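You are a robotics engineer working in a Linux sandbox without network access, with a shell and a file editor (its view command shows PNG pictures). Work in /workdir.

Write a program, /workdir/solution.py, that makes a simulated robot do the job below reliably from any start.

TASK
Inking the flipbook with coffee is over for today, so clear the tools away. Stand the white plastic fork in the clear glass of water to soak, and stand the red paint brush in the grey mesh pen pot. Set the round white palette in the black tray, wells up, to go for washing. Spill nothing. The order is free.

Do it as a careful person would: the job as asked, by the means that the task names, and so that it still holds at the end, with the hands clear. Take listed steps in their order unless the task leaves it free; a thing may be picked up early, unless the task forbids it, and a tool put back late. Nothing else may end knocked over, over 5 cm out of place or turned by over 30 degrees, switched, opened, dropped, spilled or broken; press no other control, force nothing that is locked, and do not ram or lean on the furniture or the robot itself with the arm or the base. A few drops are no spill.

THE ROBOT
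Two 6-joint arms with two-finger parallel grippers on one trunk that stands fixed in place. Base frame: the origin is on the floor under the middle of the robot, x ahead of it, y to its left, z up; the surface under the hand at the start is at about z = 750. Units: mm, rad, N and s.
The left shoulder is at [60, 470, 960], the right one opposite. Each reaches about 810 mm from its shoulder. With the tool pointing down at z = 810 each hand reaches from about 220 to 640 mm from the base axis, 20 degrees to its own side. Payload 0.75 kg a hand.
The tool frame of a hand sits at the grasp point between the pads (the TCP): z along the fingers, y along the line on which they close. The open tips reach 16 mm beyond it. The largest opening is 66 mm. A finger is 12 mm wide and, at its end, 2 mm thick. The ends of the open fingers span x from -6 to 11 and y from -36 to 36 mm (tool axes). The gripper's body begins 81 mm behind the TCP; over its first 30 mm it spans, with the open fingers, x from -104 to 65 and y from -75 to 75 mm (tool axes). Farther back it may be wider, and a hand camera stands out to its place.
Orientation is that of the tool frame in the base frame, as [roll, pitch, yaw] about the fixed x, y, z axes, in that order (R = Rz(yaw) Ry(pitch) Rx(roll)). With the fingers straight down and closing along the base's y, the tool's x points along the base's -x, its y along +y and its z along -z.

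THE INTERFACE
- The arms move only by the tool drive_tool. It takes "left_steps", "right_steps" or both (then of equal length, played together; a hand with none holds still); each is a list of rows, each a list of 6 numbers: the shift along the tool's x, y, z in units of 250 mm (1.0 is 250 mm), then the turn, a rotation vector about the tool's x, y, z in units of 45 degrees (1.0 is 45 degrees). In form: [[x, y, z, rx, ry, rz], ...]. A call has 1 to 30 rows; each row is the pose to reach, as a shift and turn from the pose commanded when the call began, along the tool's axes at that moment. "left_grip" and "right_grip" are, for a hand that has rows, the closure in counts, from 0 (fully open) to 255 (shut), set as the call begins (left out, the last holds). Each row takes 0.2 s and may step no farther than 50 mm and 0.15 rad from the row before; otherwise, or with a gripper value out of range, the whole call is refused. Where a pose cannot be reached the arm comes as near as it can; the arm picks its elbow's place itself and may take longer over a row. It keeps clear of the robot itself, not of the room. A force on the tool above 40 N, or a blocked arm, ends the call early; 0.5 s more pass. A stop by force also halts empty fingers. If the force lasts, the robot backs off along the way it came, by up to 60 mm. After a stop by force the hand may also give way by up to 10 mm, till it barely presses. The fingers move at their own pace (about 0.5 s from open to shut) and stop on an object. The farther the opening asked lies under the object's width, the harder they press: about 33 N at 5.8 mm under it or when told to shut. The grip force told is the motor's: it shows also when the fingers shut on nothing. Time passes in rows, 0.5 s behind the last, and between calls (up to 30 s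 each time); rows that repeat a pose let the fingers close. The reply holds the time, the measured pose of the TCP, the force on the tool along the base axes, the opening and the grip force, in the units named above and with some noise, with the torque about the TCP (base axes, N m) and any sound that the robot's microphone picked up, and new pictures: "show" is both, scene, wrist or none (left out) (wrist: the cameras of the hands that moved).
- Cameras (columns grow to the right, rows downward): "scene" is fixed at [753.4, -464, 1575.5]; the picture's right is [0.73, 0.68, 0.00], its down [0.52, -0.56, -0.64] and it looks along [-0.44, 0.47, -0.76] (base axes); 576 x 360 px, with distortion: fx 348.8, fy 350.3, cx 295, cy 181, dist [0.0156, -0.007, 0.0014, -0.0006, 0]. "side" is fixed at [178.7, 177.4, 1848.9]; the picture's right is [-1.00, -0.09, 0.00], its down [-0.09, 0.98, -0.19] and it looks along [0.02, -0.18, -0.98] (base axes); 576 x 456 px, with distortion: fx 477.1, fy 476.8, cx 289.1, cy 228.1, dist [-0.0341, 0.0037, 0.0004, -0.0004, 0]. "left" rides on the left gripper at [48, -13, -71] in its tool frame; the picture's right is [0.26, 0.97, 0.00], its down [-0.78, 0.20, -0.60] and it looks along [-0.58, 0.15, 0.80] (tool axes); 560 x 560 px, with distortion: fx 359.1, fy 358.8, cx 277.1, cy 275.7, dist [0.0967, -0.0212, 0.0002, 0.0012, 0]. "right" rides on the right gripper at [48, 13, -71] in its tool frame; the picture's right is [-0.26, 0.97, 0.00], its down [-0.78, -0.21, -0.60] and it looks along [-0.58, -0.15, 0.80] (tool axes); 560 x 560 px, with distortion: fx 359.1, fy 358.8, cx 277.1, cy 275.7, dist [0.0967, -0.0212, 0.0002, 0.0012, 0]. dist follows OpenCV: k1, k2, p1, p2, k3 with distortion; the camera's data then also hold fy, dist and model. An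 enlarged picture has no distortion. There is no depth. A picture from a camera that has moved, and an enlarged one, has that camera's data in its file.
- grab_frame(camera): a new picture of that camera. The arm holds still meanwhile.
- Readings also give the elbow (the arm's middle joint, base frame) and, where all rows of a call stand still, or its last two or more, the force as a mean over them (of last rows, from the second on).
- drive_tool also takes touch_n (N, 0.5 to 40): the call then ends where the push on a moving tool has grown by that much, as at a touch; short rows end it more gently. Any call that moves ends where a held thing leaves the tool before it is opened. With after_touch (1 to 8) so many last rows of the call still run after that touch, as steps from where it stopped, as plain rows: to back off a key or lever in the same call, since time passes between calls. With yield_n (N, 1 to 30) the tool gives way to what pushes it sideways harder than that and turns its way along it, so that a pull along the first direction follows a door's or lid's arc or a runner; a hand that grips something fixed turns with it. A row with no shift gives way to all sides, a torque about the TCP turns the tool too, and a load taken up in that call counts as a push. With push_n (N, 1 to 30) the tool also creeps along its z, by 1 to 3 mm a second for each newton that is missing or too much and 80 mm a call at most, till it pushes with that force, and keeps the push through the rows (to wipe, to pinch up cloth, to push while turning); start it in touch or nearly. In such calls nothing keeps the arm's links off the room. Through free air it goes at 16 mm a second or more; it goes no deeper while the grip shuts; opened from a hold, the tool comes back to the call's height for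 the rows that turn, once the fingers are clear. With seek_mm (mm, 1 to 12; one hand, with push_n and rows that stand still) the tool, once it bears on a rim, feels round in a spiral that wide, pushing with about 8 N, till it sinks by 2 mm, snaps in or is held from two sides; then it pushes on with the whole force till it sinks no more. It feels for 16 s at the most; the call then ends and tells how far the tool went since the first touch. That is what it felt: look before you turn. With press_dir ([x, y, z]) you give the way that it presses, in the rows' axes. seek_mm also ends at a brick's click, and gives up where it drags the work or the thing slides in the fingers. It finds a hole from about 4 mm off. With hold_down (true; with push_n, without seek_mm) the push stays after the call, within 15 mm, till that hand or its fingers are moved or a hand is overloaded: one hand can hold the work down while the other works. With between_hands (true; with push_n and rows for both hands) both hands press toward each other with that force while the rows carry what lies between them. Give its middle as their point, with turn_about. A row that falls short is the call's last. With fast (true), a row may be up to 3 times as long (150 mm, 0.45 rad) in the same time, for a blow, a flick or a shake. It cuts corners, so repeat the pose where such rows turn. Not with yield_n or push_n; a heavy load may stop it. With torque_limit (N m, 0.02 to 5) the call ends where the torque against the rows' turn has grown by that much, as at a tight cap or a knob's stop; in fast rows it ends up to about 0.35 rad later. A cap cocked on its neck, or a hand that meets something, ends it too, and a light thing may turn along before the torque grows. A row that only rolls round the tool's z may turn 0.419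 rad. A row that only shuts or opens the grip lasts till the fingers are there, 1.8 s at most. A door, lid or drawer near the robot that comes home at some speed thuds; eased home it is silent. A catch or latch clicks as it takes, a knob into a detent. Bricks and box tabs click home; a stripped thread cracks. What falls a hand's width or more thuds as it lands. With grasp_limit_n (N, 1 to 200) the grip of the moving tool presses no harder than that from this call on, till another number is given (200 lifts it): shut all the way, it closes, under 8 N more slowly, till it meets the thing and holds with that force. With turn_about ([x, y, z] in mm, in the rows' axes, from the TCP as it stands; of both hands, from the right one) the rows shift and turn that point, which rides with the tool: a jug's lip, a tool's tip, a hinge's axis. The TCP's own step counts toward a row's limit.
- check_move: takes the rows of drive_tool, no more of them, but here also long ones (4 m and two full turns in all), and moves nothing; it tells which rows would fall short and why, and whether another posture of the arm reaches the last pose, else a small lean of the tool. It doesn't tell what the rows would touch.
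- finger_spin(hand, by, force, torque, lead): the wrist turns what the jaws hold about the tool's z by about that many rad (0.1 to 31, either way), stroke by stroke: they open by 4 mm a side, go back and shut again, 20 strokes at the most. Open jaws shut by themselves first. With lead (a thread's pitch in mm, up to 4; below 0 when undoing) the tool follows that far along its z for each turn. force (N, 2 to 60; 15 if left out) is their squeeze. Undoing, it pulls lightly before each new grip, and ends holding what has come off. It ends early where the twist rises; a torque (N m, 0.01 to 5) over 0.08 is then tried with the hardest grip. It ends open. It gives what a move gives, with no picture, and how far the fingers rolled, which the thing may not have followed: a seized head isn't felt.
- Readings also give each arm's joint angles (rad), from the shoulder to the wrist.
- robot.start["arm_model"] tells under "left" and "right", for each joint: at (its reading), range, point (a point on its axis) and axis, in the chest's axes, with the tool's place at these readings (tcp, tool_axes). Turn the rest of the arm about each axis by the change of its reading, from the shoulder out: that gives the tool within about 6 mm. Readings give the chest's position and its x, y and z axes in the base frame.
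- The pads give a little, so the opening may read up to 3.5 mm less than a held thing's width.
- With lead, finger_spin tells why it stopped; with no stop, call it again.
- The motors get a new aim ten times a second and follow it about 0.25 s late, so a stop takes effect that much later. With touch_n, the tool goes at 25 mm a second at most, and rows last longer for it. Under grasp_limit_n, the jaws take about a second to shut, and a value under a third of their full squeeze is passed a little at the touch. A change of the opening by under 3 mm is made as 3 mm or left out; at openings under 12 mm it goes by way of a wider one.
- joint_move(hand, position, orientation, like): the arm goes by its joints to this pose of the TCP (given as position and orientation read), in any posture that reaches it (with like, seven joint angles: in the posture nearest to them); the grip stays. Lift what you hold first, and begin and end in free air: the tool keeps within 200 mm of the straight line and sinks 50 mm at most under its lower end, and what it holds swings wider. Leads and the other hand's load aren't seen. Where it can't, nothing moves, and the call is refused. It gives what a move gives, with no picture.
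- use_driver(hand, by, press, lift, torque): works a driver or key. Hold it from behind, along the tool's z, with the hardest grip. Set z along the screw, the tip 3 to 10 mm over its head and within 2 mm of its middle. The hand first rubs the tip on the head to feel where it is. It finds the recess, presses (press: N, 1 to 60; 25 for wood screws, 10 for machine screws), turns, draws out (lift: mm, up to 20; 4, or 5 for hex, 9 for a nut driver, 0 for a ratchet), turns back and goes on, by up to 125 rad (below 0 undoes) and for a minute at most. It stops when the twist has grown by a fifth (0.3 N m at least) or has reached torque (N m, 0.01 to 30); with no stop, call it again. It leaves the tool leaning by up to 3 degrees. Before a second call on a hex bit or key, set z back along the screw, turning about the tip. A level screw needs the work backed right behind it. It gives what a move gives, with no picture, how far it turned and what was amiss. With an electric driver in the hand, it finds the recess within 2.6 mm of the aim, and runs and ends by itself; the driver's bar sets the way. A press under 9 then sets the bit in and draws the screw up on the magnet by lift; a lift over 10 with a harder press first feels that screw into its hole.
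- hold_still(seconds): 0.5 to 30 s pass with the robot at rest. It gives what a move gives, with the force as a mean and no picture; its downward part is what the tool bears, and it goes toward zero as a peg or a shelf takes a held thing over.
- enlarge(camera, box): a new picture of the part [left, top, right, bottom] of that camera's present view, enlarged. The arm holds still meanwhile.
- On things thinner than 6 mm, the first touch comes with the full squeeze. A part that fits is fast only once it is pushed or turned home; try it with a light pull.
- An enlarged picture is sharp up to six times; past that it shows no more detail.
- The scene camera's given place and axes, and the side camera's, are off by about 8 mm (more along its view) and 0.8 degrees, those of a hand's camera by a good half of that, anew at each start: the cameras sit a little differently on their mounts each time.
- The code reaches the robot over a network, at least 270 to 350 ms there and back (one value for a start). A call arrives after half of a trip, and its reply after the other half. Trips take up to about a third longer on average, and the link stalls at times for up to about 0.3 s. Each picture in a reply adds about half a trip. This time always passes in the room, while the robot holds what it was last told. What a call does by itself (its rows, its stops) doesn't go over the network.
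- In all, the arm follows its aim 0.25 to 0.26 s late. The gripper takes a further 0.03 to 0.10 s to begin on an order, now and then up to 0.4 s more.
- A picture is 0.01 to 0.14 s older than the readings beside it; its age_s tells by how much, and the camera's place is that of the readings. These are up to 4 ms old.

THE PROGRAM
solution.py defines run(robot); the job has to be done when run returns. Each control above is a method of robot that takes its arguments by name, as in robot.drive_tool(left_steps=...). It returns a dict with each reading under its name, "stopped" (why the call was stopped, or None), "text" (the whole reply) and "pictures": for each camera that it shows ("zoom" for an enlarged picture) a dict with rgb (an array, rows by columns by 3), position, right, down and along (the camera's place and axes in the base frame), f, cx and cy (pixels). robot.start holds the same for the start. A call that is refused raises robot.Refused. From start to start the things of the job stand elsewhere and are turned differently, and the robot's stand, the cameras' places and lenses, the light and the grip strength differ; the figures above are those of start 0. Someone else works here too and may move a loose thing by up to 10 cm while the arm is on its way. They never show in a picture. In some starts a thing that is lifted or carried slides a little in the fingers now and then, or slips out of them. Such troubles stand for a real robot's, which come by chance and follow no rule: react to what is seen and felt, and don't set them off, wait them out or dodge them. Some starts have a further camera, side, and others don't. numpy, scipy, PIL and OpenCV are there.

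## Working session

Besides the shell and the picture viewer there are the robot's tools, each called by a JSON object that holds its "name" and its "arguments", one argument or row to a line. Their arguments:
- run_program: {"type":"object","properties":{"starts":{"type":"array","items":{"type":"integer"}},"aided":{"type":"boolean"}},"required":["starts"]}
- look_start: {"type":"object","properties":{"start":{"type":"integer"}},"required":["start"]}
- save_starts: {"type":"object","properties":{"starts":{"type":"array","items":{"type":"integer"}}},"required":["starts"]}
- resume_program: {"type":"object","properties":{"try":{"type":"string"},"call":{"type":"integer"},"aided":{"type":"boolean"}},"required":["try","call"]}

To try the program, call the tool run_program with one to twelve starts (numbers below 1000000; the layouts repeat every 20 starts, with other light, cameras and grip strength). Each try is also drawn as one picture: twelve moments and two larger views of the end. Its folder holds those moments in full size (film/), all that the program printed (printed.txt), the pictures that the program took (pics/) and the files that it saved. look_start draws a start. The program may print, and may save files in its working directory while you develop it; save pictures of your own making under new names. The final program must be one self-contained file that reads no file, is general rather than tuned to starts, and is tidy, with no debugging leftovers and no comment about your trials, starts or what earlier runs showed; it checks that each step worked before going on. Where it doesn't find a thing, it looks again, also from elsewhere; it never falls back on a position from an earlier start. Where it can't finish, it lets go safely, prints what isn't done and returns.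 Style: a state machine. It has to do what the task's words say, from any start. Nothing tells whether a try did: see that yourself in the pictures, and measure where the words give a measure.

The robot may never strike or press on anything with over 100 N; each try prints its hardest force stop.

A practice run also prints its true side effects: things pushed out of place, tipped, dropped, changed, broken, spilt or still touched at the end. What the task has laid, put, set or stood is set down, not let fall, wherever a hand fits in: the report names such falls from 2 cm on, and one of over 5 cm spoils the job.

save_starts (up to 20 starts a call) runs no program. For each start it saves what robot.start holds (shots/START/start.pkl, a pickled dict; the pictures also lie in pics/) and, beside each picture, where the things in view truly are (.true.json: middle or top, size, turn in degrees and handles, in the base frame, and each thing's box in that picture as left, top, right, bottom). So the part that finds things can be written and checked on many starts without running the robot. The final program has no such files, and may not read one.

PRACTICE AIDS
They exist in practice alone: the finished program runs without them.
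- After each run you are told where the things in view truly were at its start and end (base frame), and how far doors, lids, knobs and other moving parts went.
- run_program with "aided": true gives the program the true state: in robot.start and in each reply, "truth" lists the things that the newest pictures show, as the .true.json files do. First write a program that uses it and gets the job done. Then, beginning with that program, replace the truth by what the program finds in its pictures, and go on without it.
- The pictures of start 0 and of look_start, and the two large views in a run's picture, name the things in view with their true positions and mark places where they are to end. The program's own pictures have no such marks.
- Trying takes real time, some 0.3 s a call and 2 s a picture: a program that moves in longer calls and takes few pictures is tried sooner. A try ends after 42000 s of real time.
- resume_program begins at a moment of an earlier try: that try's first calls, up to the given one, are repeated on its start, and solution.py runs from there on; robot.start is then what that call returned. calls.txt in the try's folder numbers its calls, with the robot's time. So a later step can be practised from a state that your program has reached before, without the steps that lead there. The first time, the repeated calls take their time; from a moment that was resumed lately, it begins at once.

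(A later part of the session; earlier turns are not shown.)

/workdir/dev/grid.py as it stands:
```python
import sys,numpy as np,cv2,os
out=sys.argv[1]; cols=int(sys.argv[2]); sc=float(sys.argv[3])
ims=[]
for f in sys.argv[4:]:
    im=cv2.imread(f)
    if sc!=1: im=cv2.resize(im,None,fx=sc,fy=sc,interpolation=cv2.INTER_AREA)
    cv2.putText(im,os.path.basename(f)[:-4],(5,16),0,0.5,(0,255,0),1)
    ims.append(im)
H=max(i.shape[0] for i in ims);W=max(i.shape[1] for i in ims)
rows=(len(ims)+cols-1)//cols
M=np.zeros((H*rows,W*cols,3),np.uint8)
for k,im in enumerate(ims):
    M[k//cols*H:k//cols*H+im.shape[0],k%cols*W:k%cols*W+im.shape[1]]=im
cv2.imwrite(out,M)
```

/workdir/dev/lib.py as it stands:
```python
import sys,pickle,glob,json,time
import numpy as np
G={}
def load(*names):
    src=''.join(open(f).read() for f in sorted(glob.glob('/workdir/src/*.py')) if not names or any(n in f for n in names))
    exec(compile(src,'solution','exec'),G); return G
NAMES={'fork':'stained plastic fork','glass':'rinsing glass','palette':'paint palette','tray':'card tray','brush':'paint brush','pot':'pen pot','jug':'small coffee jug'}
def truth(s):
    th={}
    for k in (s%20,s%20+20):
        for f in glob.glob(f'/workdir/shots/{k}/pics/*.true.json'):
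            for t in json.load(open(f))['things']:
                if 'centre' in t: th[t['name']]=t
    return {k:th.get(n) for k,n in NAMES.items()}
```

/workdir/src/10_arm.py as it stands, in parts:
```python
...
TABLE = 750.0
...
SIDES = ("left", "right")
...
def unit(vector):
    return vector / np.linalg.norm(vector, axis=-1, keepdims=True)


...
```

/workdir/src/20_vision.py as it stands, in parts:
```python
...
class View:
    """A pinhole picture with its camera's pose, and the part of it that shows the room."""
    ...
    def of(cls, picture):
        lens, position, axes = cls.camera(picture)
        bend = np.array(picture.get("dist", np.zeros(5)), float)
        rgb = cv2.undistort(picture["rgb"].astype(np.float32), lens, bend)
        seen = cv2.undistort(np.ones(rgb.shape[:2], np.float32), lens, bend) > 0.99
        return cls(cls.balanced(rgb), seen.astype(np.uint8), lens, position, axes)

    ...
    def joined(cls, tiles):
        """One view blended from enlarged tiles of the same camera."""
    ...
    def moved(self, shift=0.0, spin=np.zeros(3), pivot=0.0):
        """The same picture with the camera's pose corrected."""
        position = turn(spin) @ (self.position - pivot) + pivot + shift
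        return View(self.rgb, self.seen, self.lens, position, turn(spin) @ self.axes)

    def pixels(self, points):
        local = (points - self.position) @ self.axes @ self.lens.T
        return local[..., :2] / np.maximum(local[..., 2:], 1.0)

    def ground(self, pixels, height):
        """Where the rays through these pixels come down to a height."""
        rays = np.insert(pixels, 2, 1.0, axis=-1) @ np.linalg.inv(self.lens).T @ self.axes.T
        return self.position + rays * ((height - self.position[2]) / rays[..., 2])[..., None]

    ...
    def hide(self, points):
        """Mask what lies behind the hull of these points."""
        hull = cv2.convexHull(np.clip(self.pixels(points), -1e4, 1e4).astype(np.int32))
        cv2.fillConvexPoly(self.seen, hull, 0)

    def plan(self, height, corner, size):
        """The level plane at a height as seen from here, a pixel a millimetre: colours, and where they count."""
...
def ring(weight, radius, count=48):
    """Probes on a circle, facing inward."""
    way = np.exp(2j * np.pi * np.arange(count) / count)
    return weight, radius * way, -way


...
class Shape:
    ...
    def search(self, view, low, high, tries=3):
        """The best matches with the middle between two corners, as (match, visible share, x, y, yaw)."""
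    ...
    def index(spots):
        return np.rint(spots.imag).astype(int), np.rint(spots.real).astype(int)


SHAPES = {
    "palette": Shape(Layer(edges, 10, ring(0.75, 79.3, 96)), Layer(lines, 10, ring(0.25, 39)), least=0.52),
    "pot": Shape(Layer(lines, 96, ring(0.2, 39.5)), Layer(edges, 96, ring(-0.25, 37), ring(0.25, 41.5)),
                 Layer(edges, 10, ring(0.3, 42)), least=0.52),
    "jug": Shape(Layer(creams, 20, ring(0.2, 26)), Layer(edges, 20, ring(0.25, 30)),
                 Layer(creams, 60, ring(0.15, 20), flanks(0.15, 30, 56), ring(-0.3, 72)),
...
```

```bash
cd /workdir; cat > src/15_hand.py <<'E'


def loft(*sections, step=14.0):
    """Points on the edges of a body that runs through rectangular sections (z, x from, x to, y from, y to)."""
    points = []
    for a, b in zip(sections, sections[1:]):
        for z, x0, x1, y0, y1 in np.linspace(a, b, int(abs(b[0] - a[0]) / step) + 2):
            xs, ys = (np.linspace(p, q, int(abs(q - p) / step) + 2) for p, q in ((x0, x1), (y0, y1)))
            points += [(x, y, z) for x in xs for y in ys if x in xs[[0, -1]] or y in ys[[0, -1]]]
    return np.array(points)


FINGER = loft((16, -6, 11, 0, 3), (-40, -27, 28, 0, 27), (-72, -24, 24, 0, 27))
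PALM = np.vstack([loft((-76, -28, 28, -75, 75), (-105, -28, 28, -75, 75), step=19),
                  loft((-70, 42, 62, -25, 25), (-93, 42, 65, -25, 25), step=26),
                  loft((-100, -108, -70, -22, 22), (-145, -108, -30, -22, 22), step=26),
                  loft((-125, -40, 35, -35, 35), (-230, -40, 35, -35, 35), step=40)])


def fingers(opening):
    one = FINGER + [0, opening / 2, 0]
    return one, one * [1, -1, 1]


def hand_points(opening):
    """The outline of a hand in its tool frame."""
    return np.vstack([*fingers(opening), PALM])
E
cat > dev/ev2.py <<'E'
from lib import *
g=load('10_','15_','20_'); globals().update(g)
import truepose
np.set_printoptions(precision=1,suppress=True,linewidth=200)
def wrist(e):
    s=e['cam'];v=View.of(e['pic']);p=np.array(e['read'][s+'_position']);R=Rotation.from_euler('xyz',e['read'][s+'_orientation']).as_matrix()
    for f in fingers(e['read'][s+'_width']):
        v.hide(np.vstack([f+d for d in 2.0*np.vstack([np.eye(3),-np.eye(3)])])@R.T+p)
    return v,p,R
if __name__=='__main__':
  ims=[]
  for s in (0,1,2,3,5,6,7,8,9,10):
    D=pickle.load(open(f'runs/010_start{s}/log.pkl','rb'));L=D['log'];T=truth(s);c=np.array(T['palette']['centre'][:2]);line=''
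    for e in L[10:]:
        v,p,R=wrist(e);r=SHAPES['palette'].search(v,c-150,c+150)
        line+=' | %.2f v%.2f %4.0f %4.0f'%(r[0][0],r[0][1],*(r[0][2:4]-c)) if r else ' | none'
        if e is L[12] or e is L[10] and s<2:
            im=(255*(v.rgb[...,::-1].clip(0,255)/255)**.5).astype(np.uint8);im[v.seen==0,2]=160;ims.append(cv2.resize(im,None,fx=.6,fy=.6))
    print(s,line)
  cv2.imwrite('dev/g.png',np.vstack([np.hstack(ims[:6]),np.hstack(ims[6:])]))
E
python dev/ev2.py
```

```text
0  | 0.45 v0.53    6   -5 | 0.39 v0.43   -5    0 | 0.54 v1.00   28  -51 | 0.49 v0.59   24  -19
1  | 0.32 v0.47   28   -2 | 0.22 v0.25    2   -4 | 0.72 v1.00   12  -15 | 0.55 v0.63   10   -3
2  | 0.76 v1.00  -13   13 | 0.62 v0.79  -10   10 | 0.13 v0.91   67 -117 | 0.17 v0.75 -141   -6
3  | 0.86 v0.98   -4    4 | 0.58 v0.64    8    4 | 0.35 v0.45  -19    6 | 0.28 v0.33   -8   10
5  | 0.48 v1.00   24   15 | 0.74 v0.90   18    3 | 0.11 v0.59  -24 -143 | 0.12 v0.35  -64  -42
6  | 0.43 v1.00   24  -11 | 0.37 v0.68   21    1 | 0.32 v0.38  -11   -1 | 0.14 v0.55   22 -121
7  | 0.26 v0.32   15  -31 | 0.47 v0.53  -19   -1 | 0.70 v0.83    8    9 | 0.58 v0.68   -8   -2
8  | 0.55 v0.79   12  -12 | 0.47 v0.53   -2   -3 | 0.54 v0.68    8  -16 | 0.38 v0.42    3  -10
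9  | 0.42 v0.47  -20  -39 | 0.54 v0.66  -13  -21 | 0.47 v0.62  -12  -16 | 0.50 v0.61    0   -7
10  | 0.22 v0.25   24   -1 | 0.13 v0.35  151  153 | 0.46 v1.00   18    2 | 0.65 v0.75   10   -3
```

View /workdir/dev/g.png

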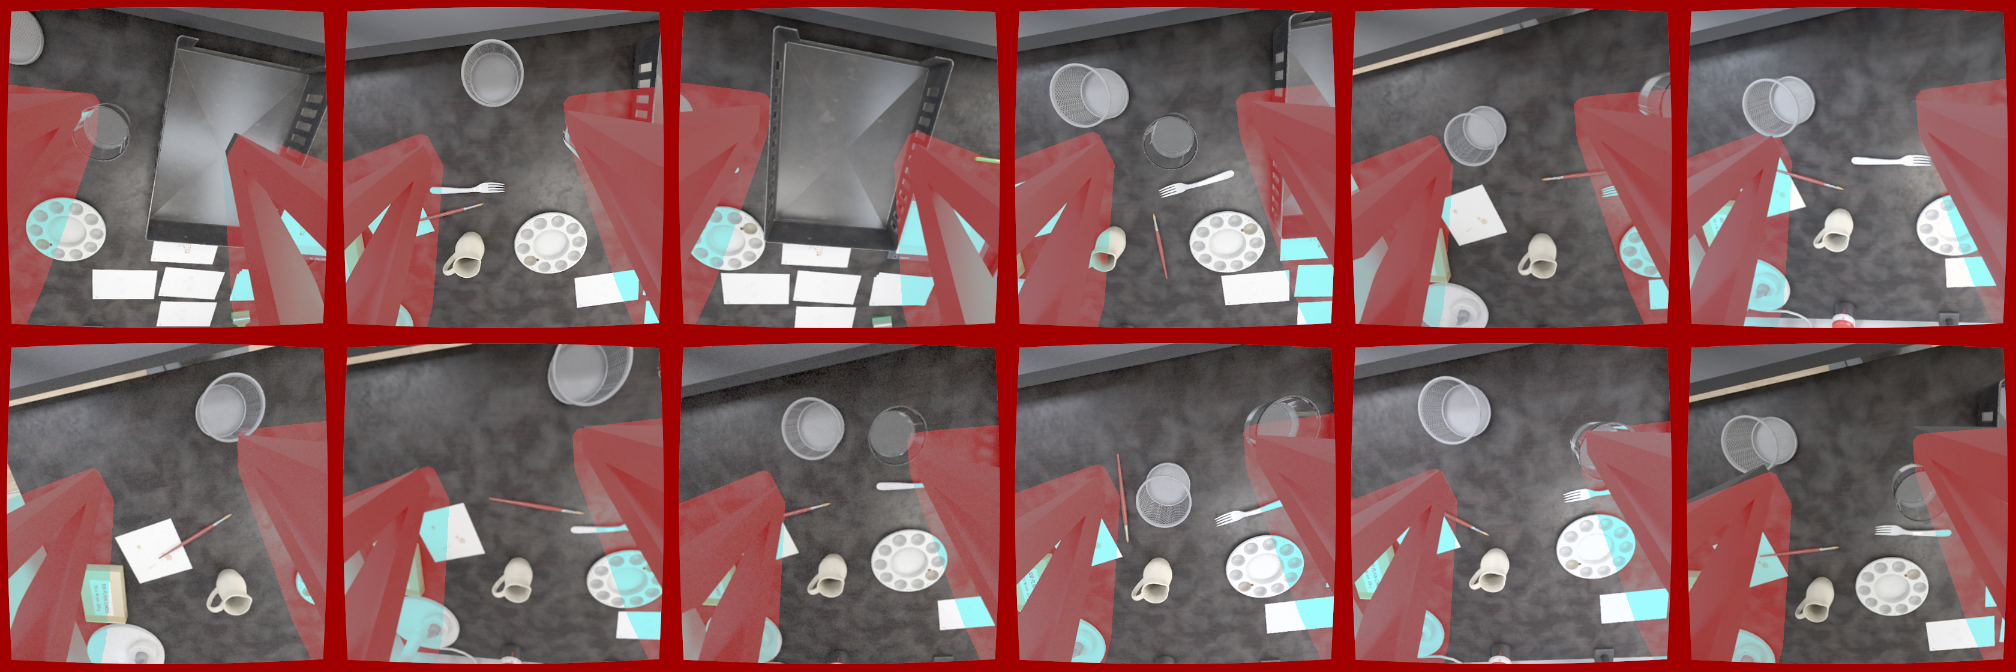

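```bash
cd /workdir; sed -i 's/^FINGER = .*/FINGER = loft((16, -6, 11, 0, 3), (-40, -24, 28, 6, 27), (-72, -18, 24, 7, 27))/' src/15_hand.py
cat >> src/20_vision.py <<'E'


def palette_outline(view, middle):
    """Pixels on the palette's outline, found along spokes from its rough middle."""
    corner = np.floor(middle) - 110
    rgb, seen = view.plan(TABLE + 10, corner, np.array([220, 220]))
    radii, ways = np.arange(64, 97, 0.25), ring(1, 1, 120)[1]
    spots = complex(*(middle - corner)) + ways[:, None] * radii
    maps = spots.real.astype(np.float32), spots.imag.astype(np.float32)
    light = cv2.remap(cv2.GaussianBlur(rgb.mean(-1), (0, 0), 0.7), *maps, cv2.INTER_LINEAR)
    drop = np.log(light[:, :-12] + 60) - np.log(light[:, 12:] + 60)
    edge = (light[:, 4:-8] - light[:, 8:-4]) * (drop > 0.8 * drop.max(1, keepdims=True))
    clear = (drop.max(1) > 0.5) & cv2.remap(seen, *maps, cv2.INTER_NEAREST).all(1)
    spots = (spots[np.arange(len(spots)), edge.argmax(1) + 6] + complex(*corner))[clear]
    return view.pixels(np.column_stack([spots.real, spots.imag, np.full(len(spots), TABLE + 10)]))
E
cat > dev/ev3.py <<'E'
from ev2 import *
rows=[]
for s in (0,1,2,3,5,6,7,8,9,10):
    D=pickle.load(open(f'runs/010_start{s}/log.pkl','rb'));L=D['log'];T=truth(s);c=np.array(T['palette']['centre'][:2])
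    for v in (View.joined([e['pic'] for e in L[:4]]),View.joined([e['pic'] for e in L[4:8]])):
        r=SHAPES['palette'].search(v,c-60,c+60)[0];m=np.array(r[2:4])
        a=np.append(m,760)-v.position;b=np.append(c,760)-v.position
        v2=v.moved(spin=np.cross(unit(a),unit(b)),pivot=v.position)
        px=palette_outline(v2,c);P=v2.ground(px,760.)[:,:2]
        f=least_squares(lambda x:np.linalg.norm(P-x[:2],axis=1)-x[2],[*c,79],loss='cauchy',f_scale=.5).x
        d=P-f[:2];w=unit(b[:2]);ang=np.arctan2(d@[-w[1],w[0]],d@w);res=np.linalg.norm(d,axis=1)
        A=np.c_[np.ones(len(ang)),np.abs(np.cos(ang)),np.cos(ang),np.sin(ang)];k=least_squares(lambda x:A@x-res,[79,0,0,0],loss='cauchy',f_scale=.3)
        t=np.hypot(*b[:2])/-b[2]
        print(s,len(P),'tan %.2f r %.1f thick %.1f'%(t,k.x[0],2*k.x[1]/t),'res %.2f'%np.median(np.abs(k.fun)))
# platform edge
ims=[]
for s in (0,3,7,8,9):
    D=pickle.load(open(f'runs/010_start{s}/log.pkl','rb'));L=D['log'];T=truth(s);c=np.array(T['palette']['centre'][:2]);col=[]
    for v in (View.of(D['start']['pictures']['scene']),View.of(D['start']['pictures']['side'])):
        r=SHAPES['palette'].search(v,c-60,c+60)[0];m=np.array(r[2:4])
        a=np.append(m,760)-v.position;b=np.append(c,760)-v.position
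        v2=v.moved(spin=np.cross(unit(a),unit(b)),pivot=v.position)
        im=(255*(v2.plan(833,np.array([-50,-700]),np.array([350,1400]))[0][...,::-1].clip(0,255)/255)**.5).astype(np.uint8)
        for x in(150,200): im[::6,x+50]=(0,255,0)
        col.append(im)
    ims+=col
cv2.imwrite('dev/g.png',cv2.resize(np.hstack(ims),None,fx=.6,fy=.6,interpolation=cv2.INTER_AREA))
E
python dev/ev3.py
```

```text
0 120 tan 0.58 r 79.6 thick 2.2 res 0.17
0 120 tan 0.41 r 78.3 thick 2.7 res 0.12
1 120 tan 0.64 r 78.5 thick 1.7 res 0.12
1 61 tan 0.19 r 78.7 thick 5.6 res 0.17
2 120 tan 1.21 r 78.8 thick 4.0 res 0.16
2 120 tan 0.18 r 78.7 thick 3.8 res 0.17
3 120 tan 0.57 r 79.0 thick 1.4 res 0.15
3 120 tan 0.16 r 79.0 thick 4.6 res 0.16
5 116 tan 1.17 r 79.0 thick 3.5 res 0.14
5 120 tan 0.21 r 79.0 thick 2.7 res 0.13
6 120 tan 0.79 r 79.4 thick 2.7 res 0.11
6 120 tan 0.43 r 78.3 thick 1.2 res 0.17
7 109 tan 0.56 r 78.3 thick 2.0 res 0.16
7 120 tan 0.17 r 79.6 thick -0.1 res 0.15
8 120 tan 1.42 r 77.9 thick 4.8 res 0.34
8 120 tan 0.09 r 79.6 thick 1.3 res 0.14
9 119 tan 0.92 r 79.8 thick 1.6 res 0.16
9 120 tan 0.13 r 78.5 thick 2.0 res 0.14
10 120 tan 0.62 r 79.9 thick 1.6 res 0.13
10 120 tan 0.16 r 79.7 thick -1.1 res 0.15
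```

View /workdir/dev/g.png

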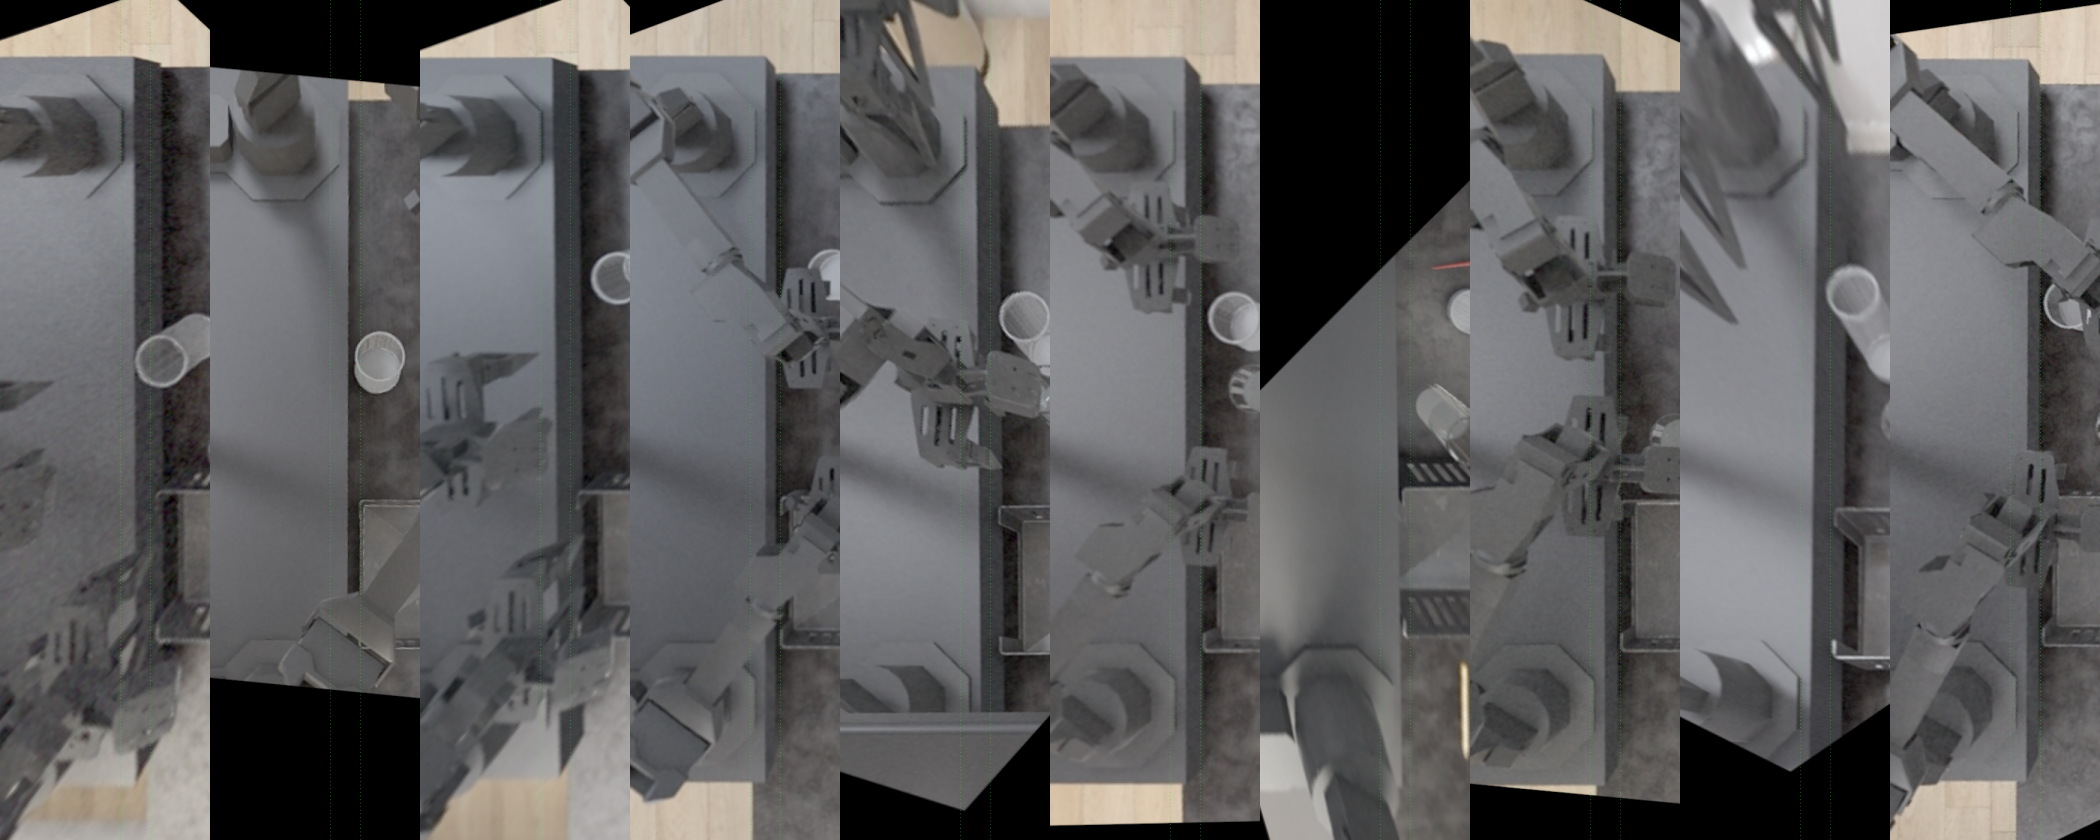

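```bash
cd /workdir; cat >> src/20_vision.py <<'E'


def fit_skews(sights, middle):
    """The turn by which each hand's readings are off, from sights (side, view, TCP, outline) of the palette.

    Returns the turns, the palette's middle and the worst misfit of a sight, in spreads.
    """
    def misfits(x):
        parts = [x[2:8] / 0.08]
        for (side, view, tcp, outline), own in zip(sights, x[8:].reshape(-1, 6)):
            view = view.moved(own[:3] * 3.0, x[2:8].reshape(2, 3)[SIDES.index(side)] + own[3:] * 0.014, tcp)
            spokes = view.ground(outline, TABLE + 12)[:, :2] - x[:2]
            slant = (x[:2] - view.position[:2]) / (view.position[2] - TABLE)
            error = np.linalg.norm(spokes, axis=1) - 79.0 - 1.5 * np.abs(unit(spokes) @ slant)
            parts += [np.arcsinh(error / 0.5) * 0.6, own]
        return np.concatenate(parts)

    x = least_squares(misfits, np.r_[middle, np.zeros(6 + 6 * len(sights))], x_scale="jac").x
    return dict(zip(SIDES, x[2:8].reshape(2, 3))), x[:2], np.abs(x[8:]).max()
E
cat > dev/ev4.py <<'E'
from ev2 import *
for s in (0,1,2,3,5,6,7,8,9,10):
    D=pickle.load(open(f'runs/010_start{s}/log.pkl','rb'));L=D['log'];T=truth(s);c=np.array(T['palette']['centre'][:2]);S=[];tp={'left':[],'right':[]}
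    for e in L[10:]:
        v,p,R=wrist(e);r=SHAPES['palette'].search(v,c-130,c+130)
        if r and r[0][0]>.3:
            px=palette_outline(v,np.array(r[0][2:4]))
            if len(px)>50: S.append((e['cam'],v,p,px))
        x,n,res,u=truepose.fit(e['pic'],p,D['start']['truth']);tp[e['cam']].append(np.r_[np.degrees(x[:3]),x[3:]])
    t=time.time();sk,m,worst=fit_skews(S,c+[10,-10])
    print(s,[(q[0][0],len(q[3])) for q in S],m-c,round(worst,1),round(time.time()-t,1))
    for k in SIDES: print('    ',k,np.degrees(sk[k]),'true',*tp[k])
E
python dev/ev4.py
```

```text
0 [('l', 74), ('l', 58), ('r', 120), ('r', 70)] [3.3 7.7] 2.4 0.1
     left [0.1 0.4 2.6] true [-0.2  1.4  0.1  7.7  5.6  1.7] [ 0.3 -0.2  0.2  2.7 -5.1 -3.2]
     right [5.2 2.6 5. ] true [ 5.9  3.5  2.4 -5.   7.8  8.6] [ 4.7  1.9  3.5 -6.7 -5.2 -3.6]
1 [('l', 68), ('r', 120), ('r', 79)] [-0.2 -0.2] 0.9 0.1
     left [-0.3  2.2  0.4] true [ 0.2  3.4  0.2  2.8 -0.1  9.5] [ -1.6   0.7   0.2  -1.9   5.2 -11.8]
     right [1.2 1.5 1. ] true [ 2.2  1.4  2.1  2.9 -7.8  0.6] [ 0.6  1.6  2.   1.4 -0.7 -3.8]
2 [('l', 120), ('l', 92)] [4.3 1.3] 1.3 0.0
     left [-1.6 -1.8 -0.3] true [-1.4 -1.1 -0.  -5.4 -5.8  5.3] [-1.3 -1.1 -0.9  2.3 -1.1  6.8]
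     right [-0. -0.  0.] true [-2.   1.5 -2.6  5.4 -7.1  9.4] [ 0.8  1.  -3.3  5.7 -7.6  2.9]
3 [('l', 117), ('l', 78), ('r', 67)] [-2.9 -7.1] 1.9 0.1
     left [-0.3  0.2 -2.8] true [ 0.1  1.  -0.2  7.6 -1.7  9.4] [-0.3  0.1  0.1 -9.   0.2  5.1]
     right [-2.  -1.8 -0.8] true [-2.5 -1.1 -0.6  6.8  9.7  6.1] [-3.  -2.9 -0.4 -6.8  6.4  7.5]
5 [('l', 114), ('l', 86)] [  4.4 -10.9] 1.5 0.0
     left [-2.2  1.9 -1.8] true [-2.1  2.4  1.7  4.3 -9.2  8.8] [-2.3  1.7  0.9 -8.6  4.2 -0.8]
     right [-0.  0. -0.] true [ 1.7  1.7 -1.3  3.4 -4.6  2.4] [ 3.4  1.1 -1.4 -1.   0.6 -2. ]
6 [('l', 96), ('l', 81), ('r', 65)] [-4.  -9.7] 0.9 0.1
     left [-1.2  3.4 -0.4] true [-0.6  4.1  0.   6.8 11.   6.8] [-2.   3.1  1.3 -1.6  2.7 -6.7]
     right [-3.7 -1.9  1.6] true [-3.4 -2.1  3.5 16.1 -1.5 -8.2] [-4.3 -3.5  2.2 -9.2  5.4 -7.7]
7 [('l', 58), ('l', 68), ('r', 99), ('r', 79)] [3. 0.] 2.1 0.1
     left [-0.4  1.1  5.7] true [0.4 3.2 3.7 3.7 8.7 5.6] [-2.4  1.   4.   7.7  8.4 -8.8]
     right [ 0.3  0.1 -2.2] true [-0.7  1.3 -0.8 -2.  -1.   9.4] [ 0.9  0.  -0.7  6.1 -3.9  4.3]
8 [('l', 94), ('l', 66), ('r', 85), ('r', 54)] [ 1.  -6.7] 0.7 0.1
     left [-0.9  1.   1.8] true [ 0.3  2.2  3.   0.4 -5.2  8.6] [-1.   0.7  2.4 -1.5  5.  -0.4]
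     right [1.3 0.3 0.2] true [ 1.7  0.4  0.1 -0.6  6.5 -5.2] [ 1.3 -0.5  0.7 -3.8  8.6 -9.3]
9 [('l', 66), ('l', 77), ('r', 77), ('r', 74)] [-1.8 -8.1] 1.8 0.2
     left [ 2.5 -0.9  3.4] true [ 4.5 -0.2  3.2  7.9  2.  14.7] [ 2.2  0.   4.5 -1.4  9.2  7.3]
     right [ 0.5 -0.9  0.7] true [ 1.4 -0.2  0.8  7.4  3.1  4.8] [-1.1 -1.1  1.2 -1.7 12.2  3. ]
10 [('l', 58), ('r', 120), ('r', 89)] [-2.  -1.2] 1.8 0.1
     left [-2.2  2.5  1.4] true [-2.1  2.9  1.9 -4.6  0.4  5. ] [-3.2  1.7  1.7  1.1  3.4 -0.3]
     right [ 0.7  1.8 -0.5] true [ 0.6  2.3 -0.2  9.3 -3.5  4.2] [ 0.7  1.5 -1.2 -3.9  3.1 -0.6]
```

```bash
cd /workdir
python dev/grid.py dev/g.png 3 1.15 shots/{4,5,7,8,13,16}/pics/000_scene.png shots/{1,5,17}/pics/000_side.png
```

```text
(no output)
```

View /workdir/dev/g.png

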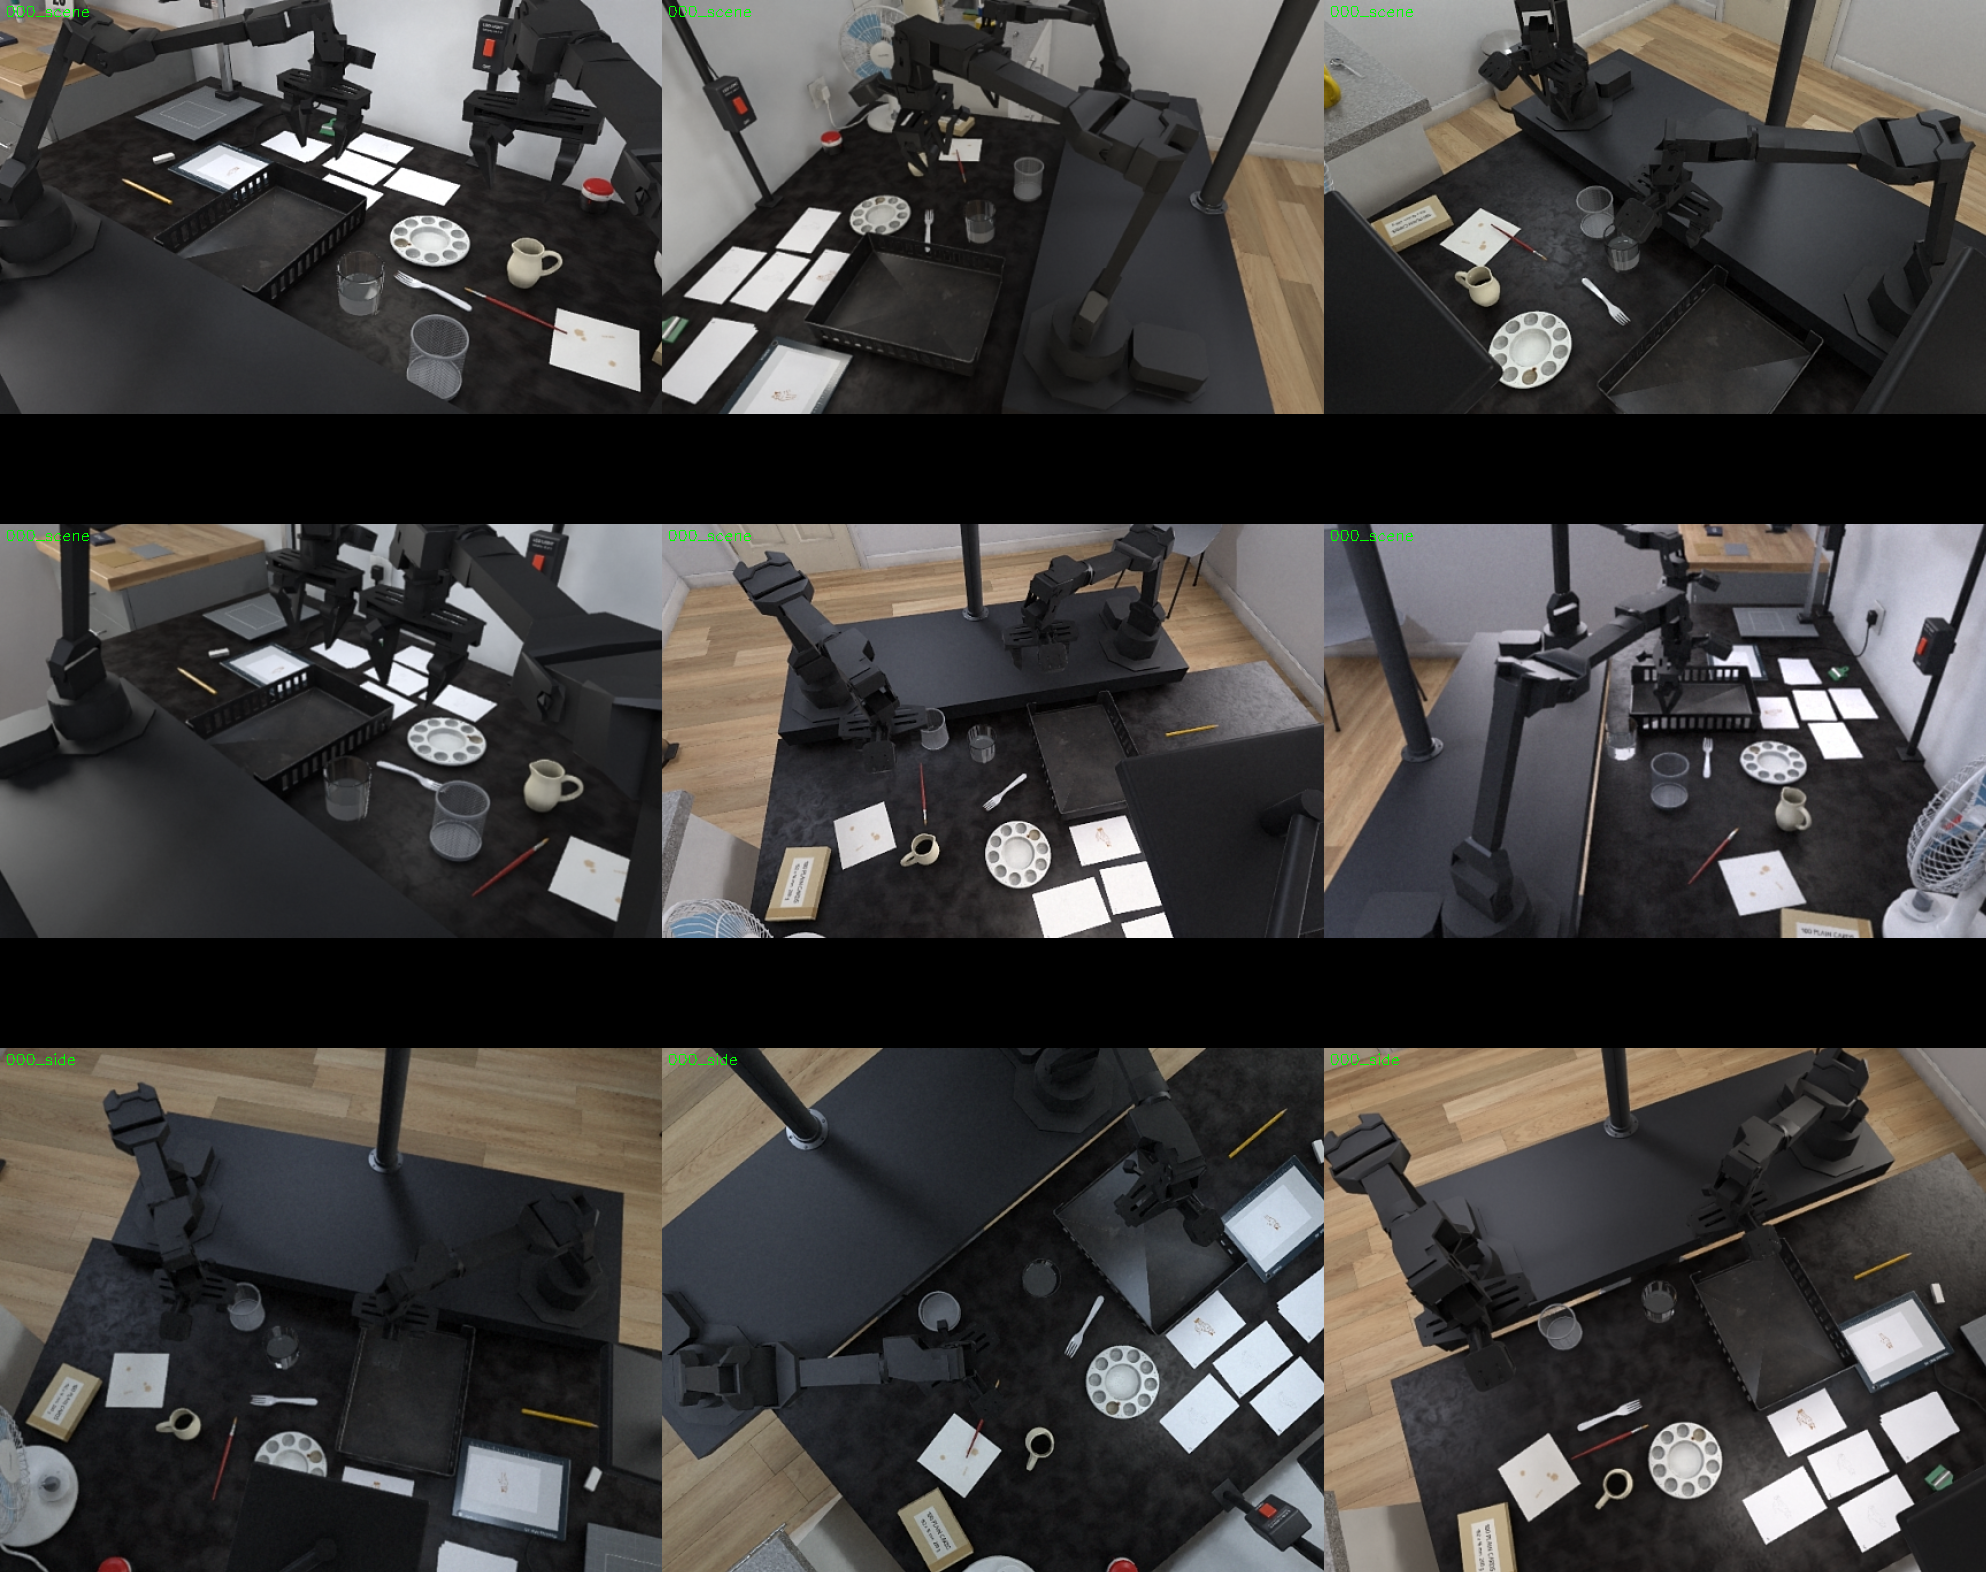

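```bash
cd /workdir; cat > /tmp/a.py <<'E'
import sys;sys.path.insert(0,'dev')
from lib import *
g=load('10_','15_','20_'); globals().update(g)
np.set_printoptions(precision=0,suppress=True)
for s,cam,px in((1,'side',[(254/1.15,(1463-1048)/1.15),(428/1.15,(1500-1048)/1.15)]),(7,'scene',[((1490-1324)/1.15,378/1.15)]),(13,'scene',[((1118-662)/1.15,(765-524)/1.15)])):
    v=View.of(pickle.load(open(f'shots/{s}/start.pkl','rb'))['pictures'][cam]);c=truth(s)['tray']['centre']
    for p in px: print(s,v.position,[v.ground(np.array(p),z)-[c[0]-370,c[1],0] for z in(1300,1350,1400,1450,1500)])
E
python /tmp/a.py
```

```text
1 [ 807.   99. 2125.] [array([ 668., -198., 1300.]), array([ 677., -189., 1350.]), array([ 685., -181., 1400.]), array([ 693., -173., 1450.]), array([ 702., -165., 1500.])]
1 [ 807.   99. 2125.] [array([ 664.,   32., 1300.]), array([ 673.,   26., 1350.]), array([ 682.,   20., 1400.]), array([ 690.,   15., 1450.]), array([ 699.,    9., 1500.])]
7 [ 718.  437. 1645.] [array([ 695.,  -12., 1300.]), array([ 698.,   15., 1350.]), array([ 702.,   43., 1400.]), array([ 705.,   70., 1450.]), array([ 708.,   98., 1500.])]
13 [ 833. -124. 1665.] [array([ 670., -160., 1300.]), array([ 692., -184., 1350.]), array([ 715., -208., 1400.]), array([ 737., -232., 1450.]), array([ 759., -255., 1500.])]
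```

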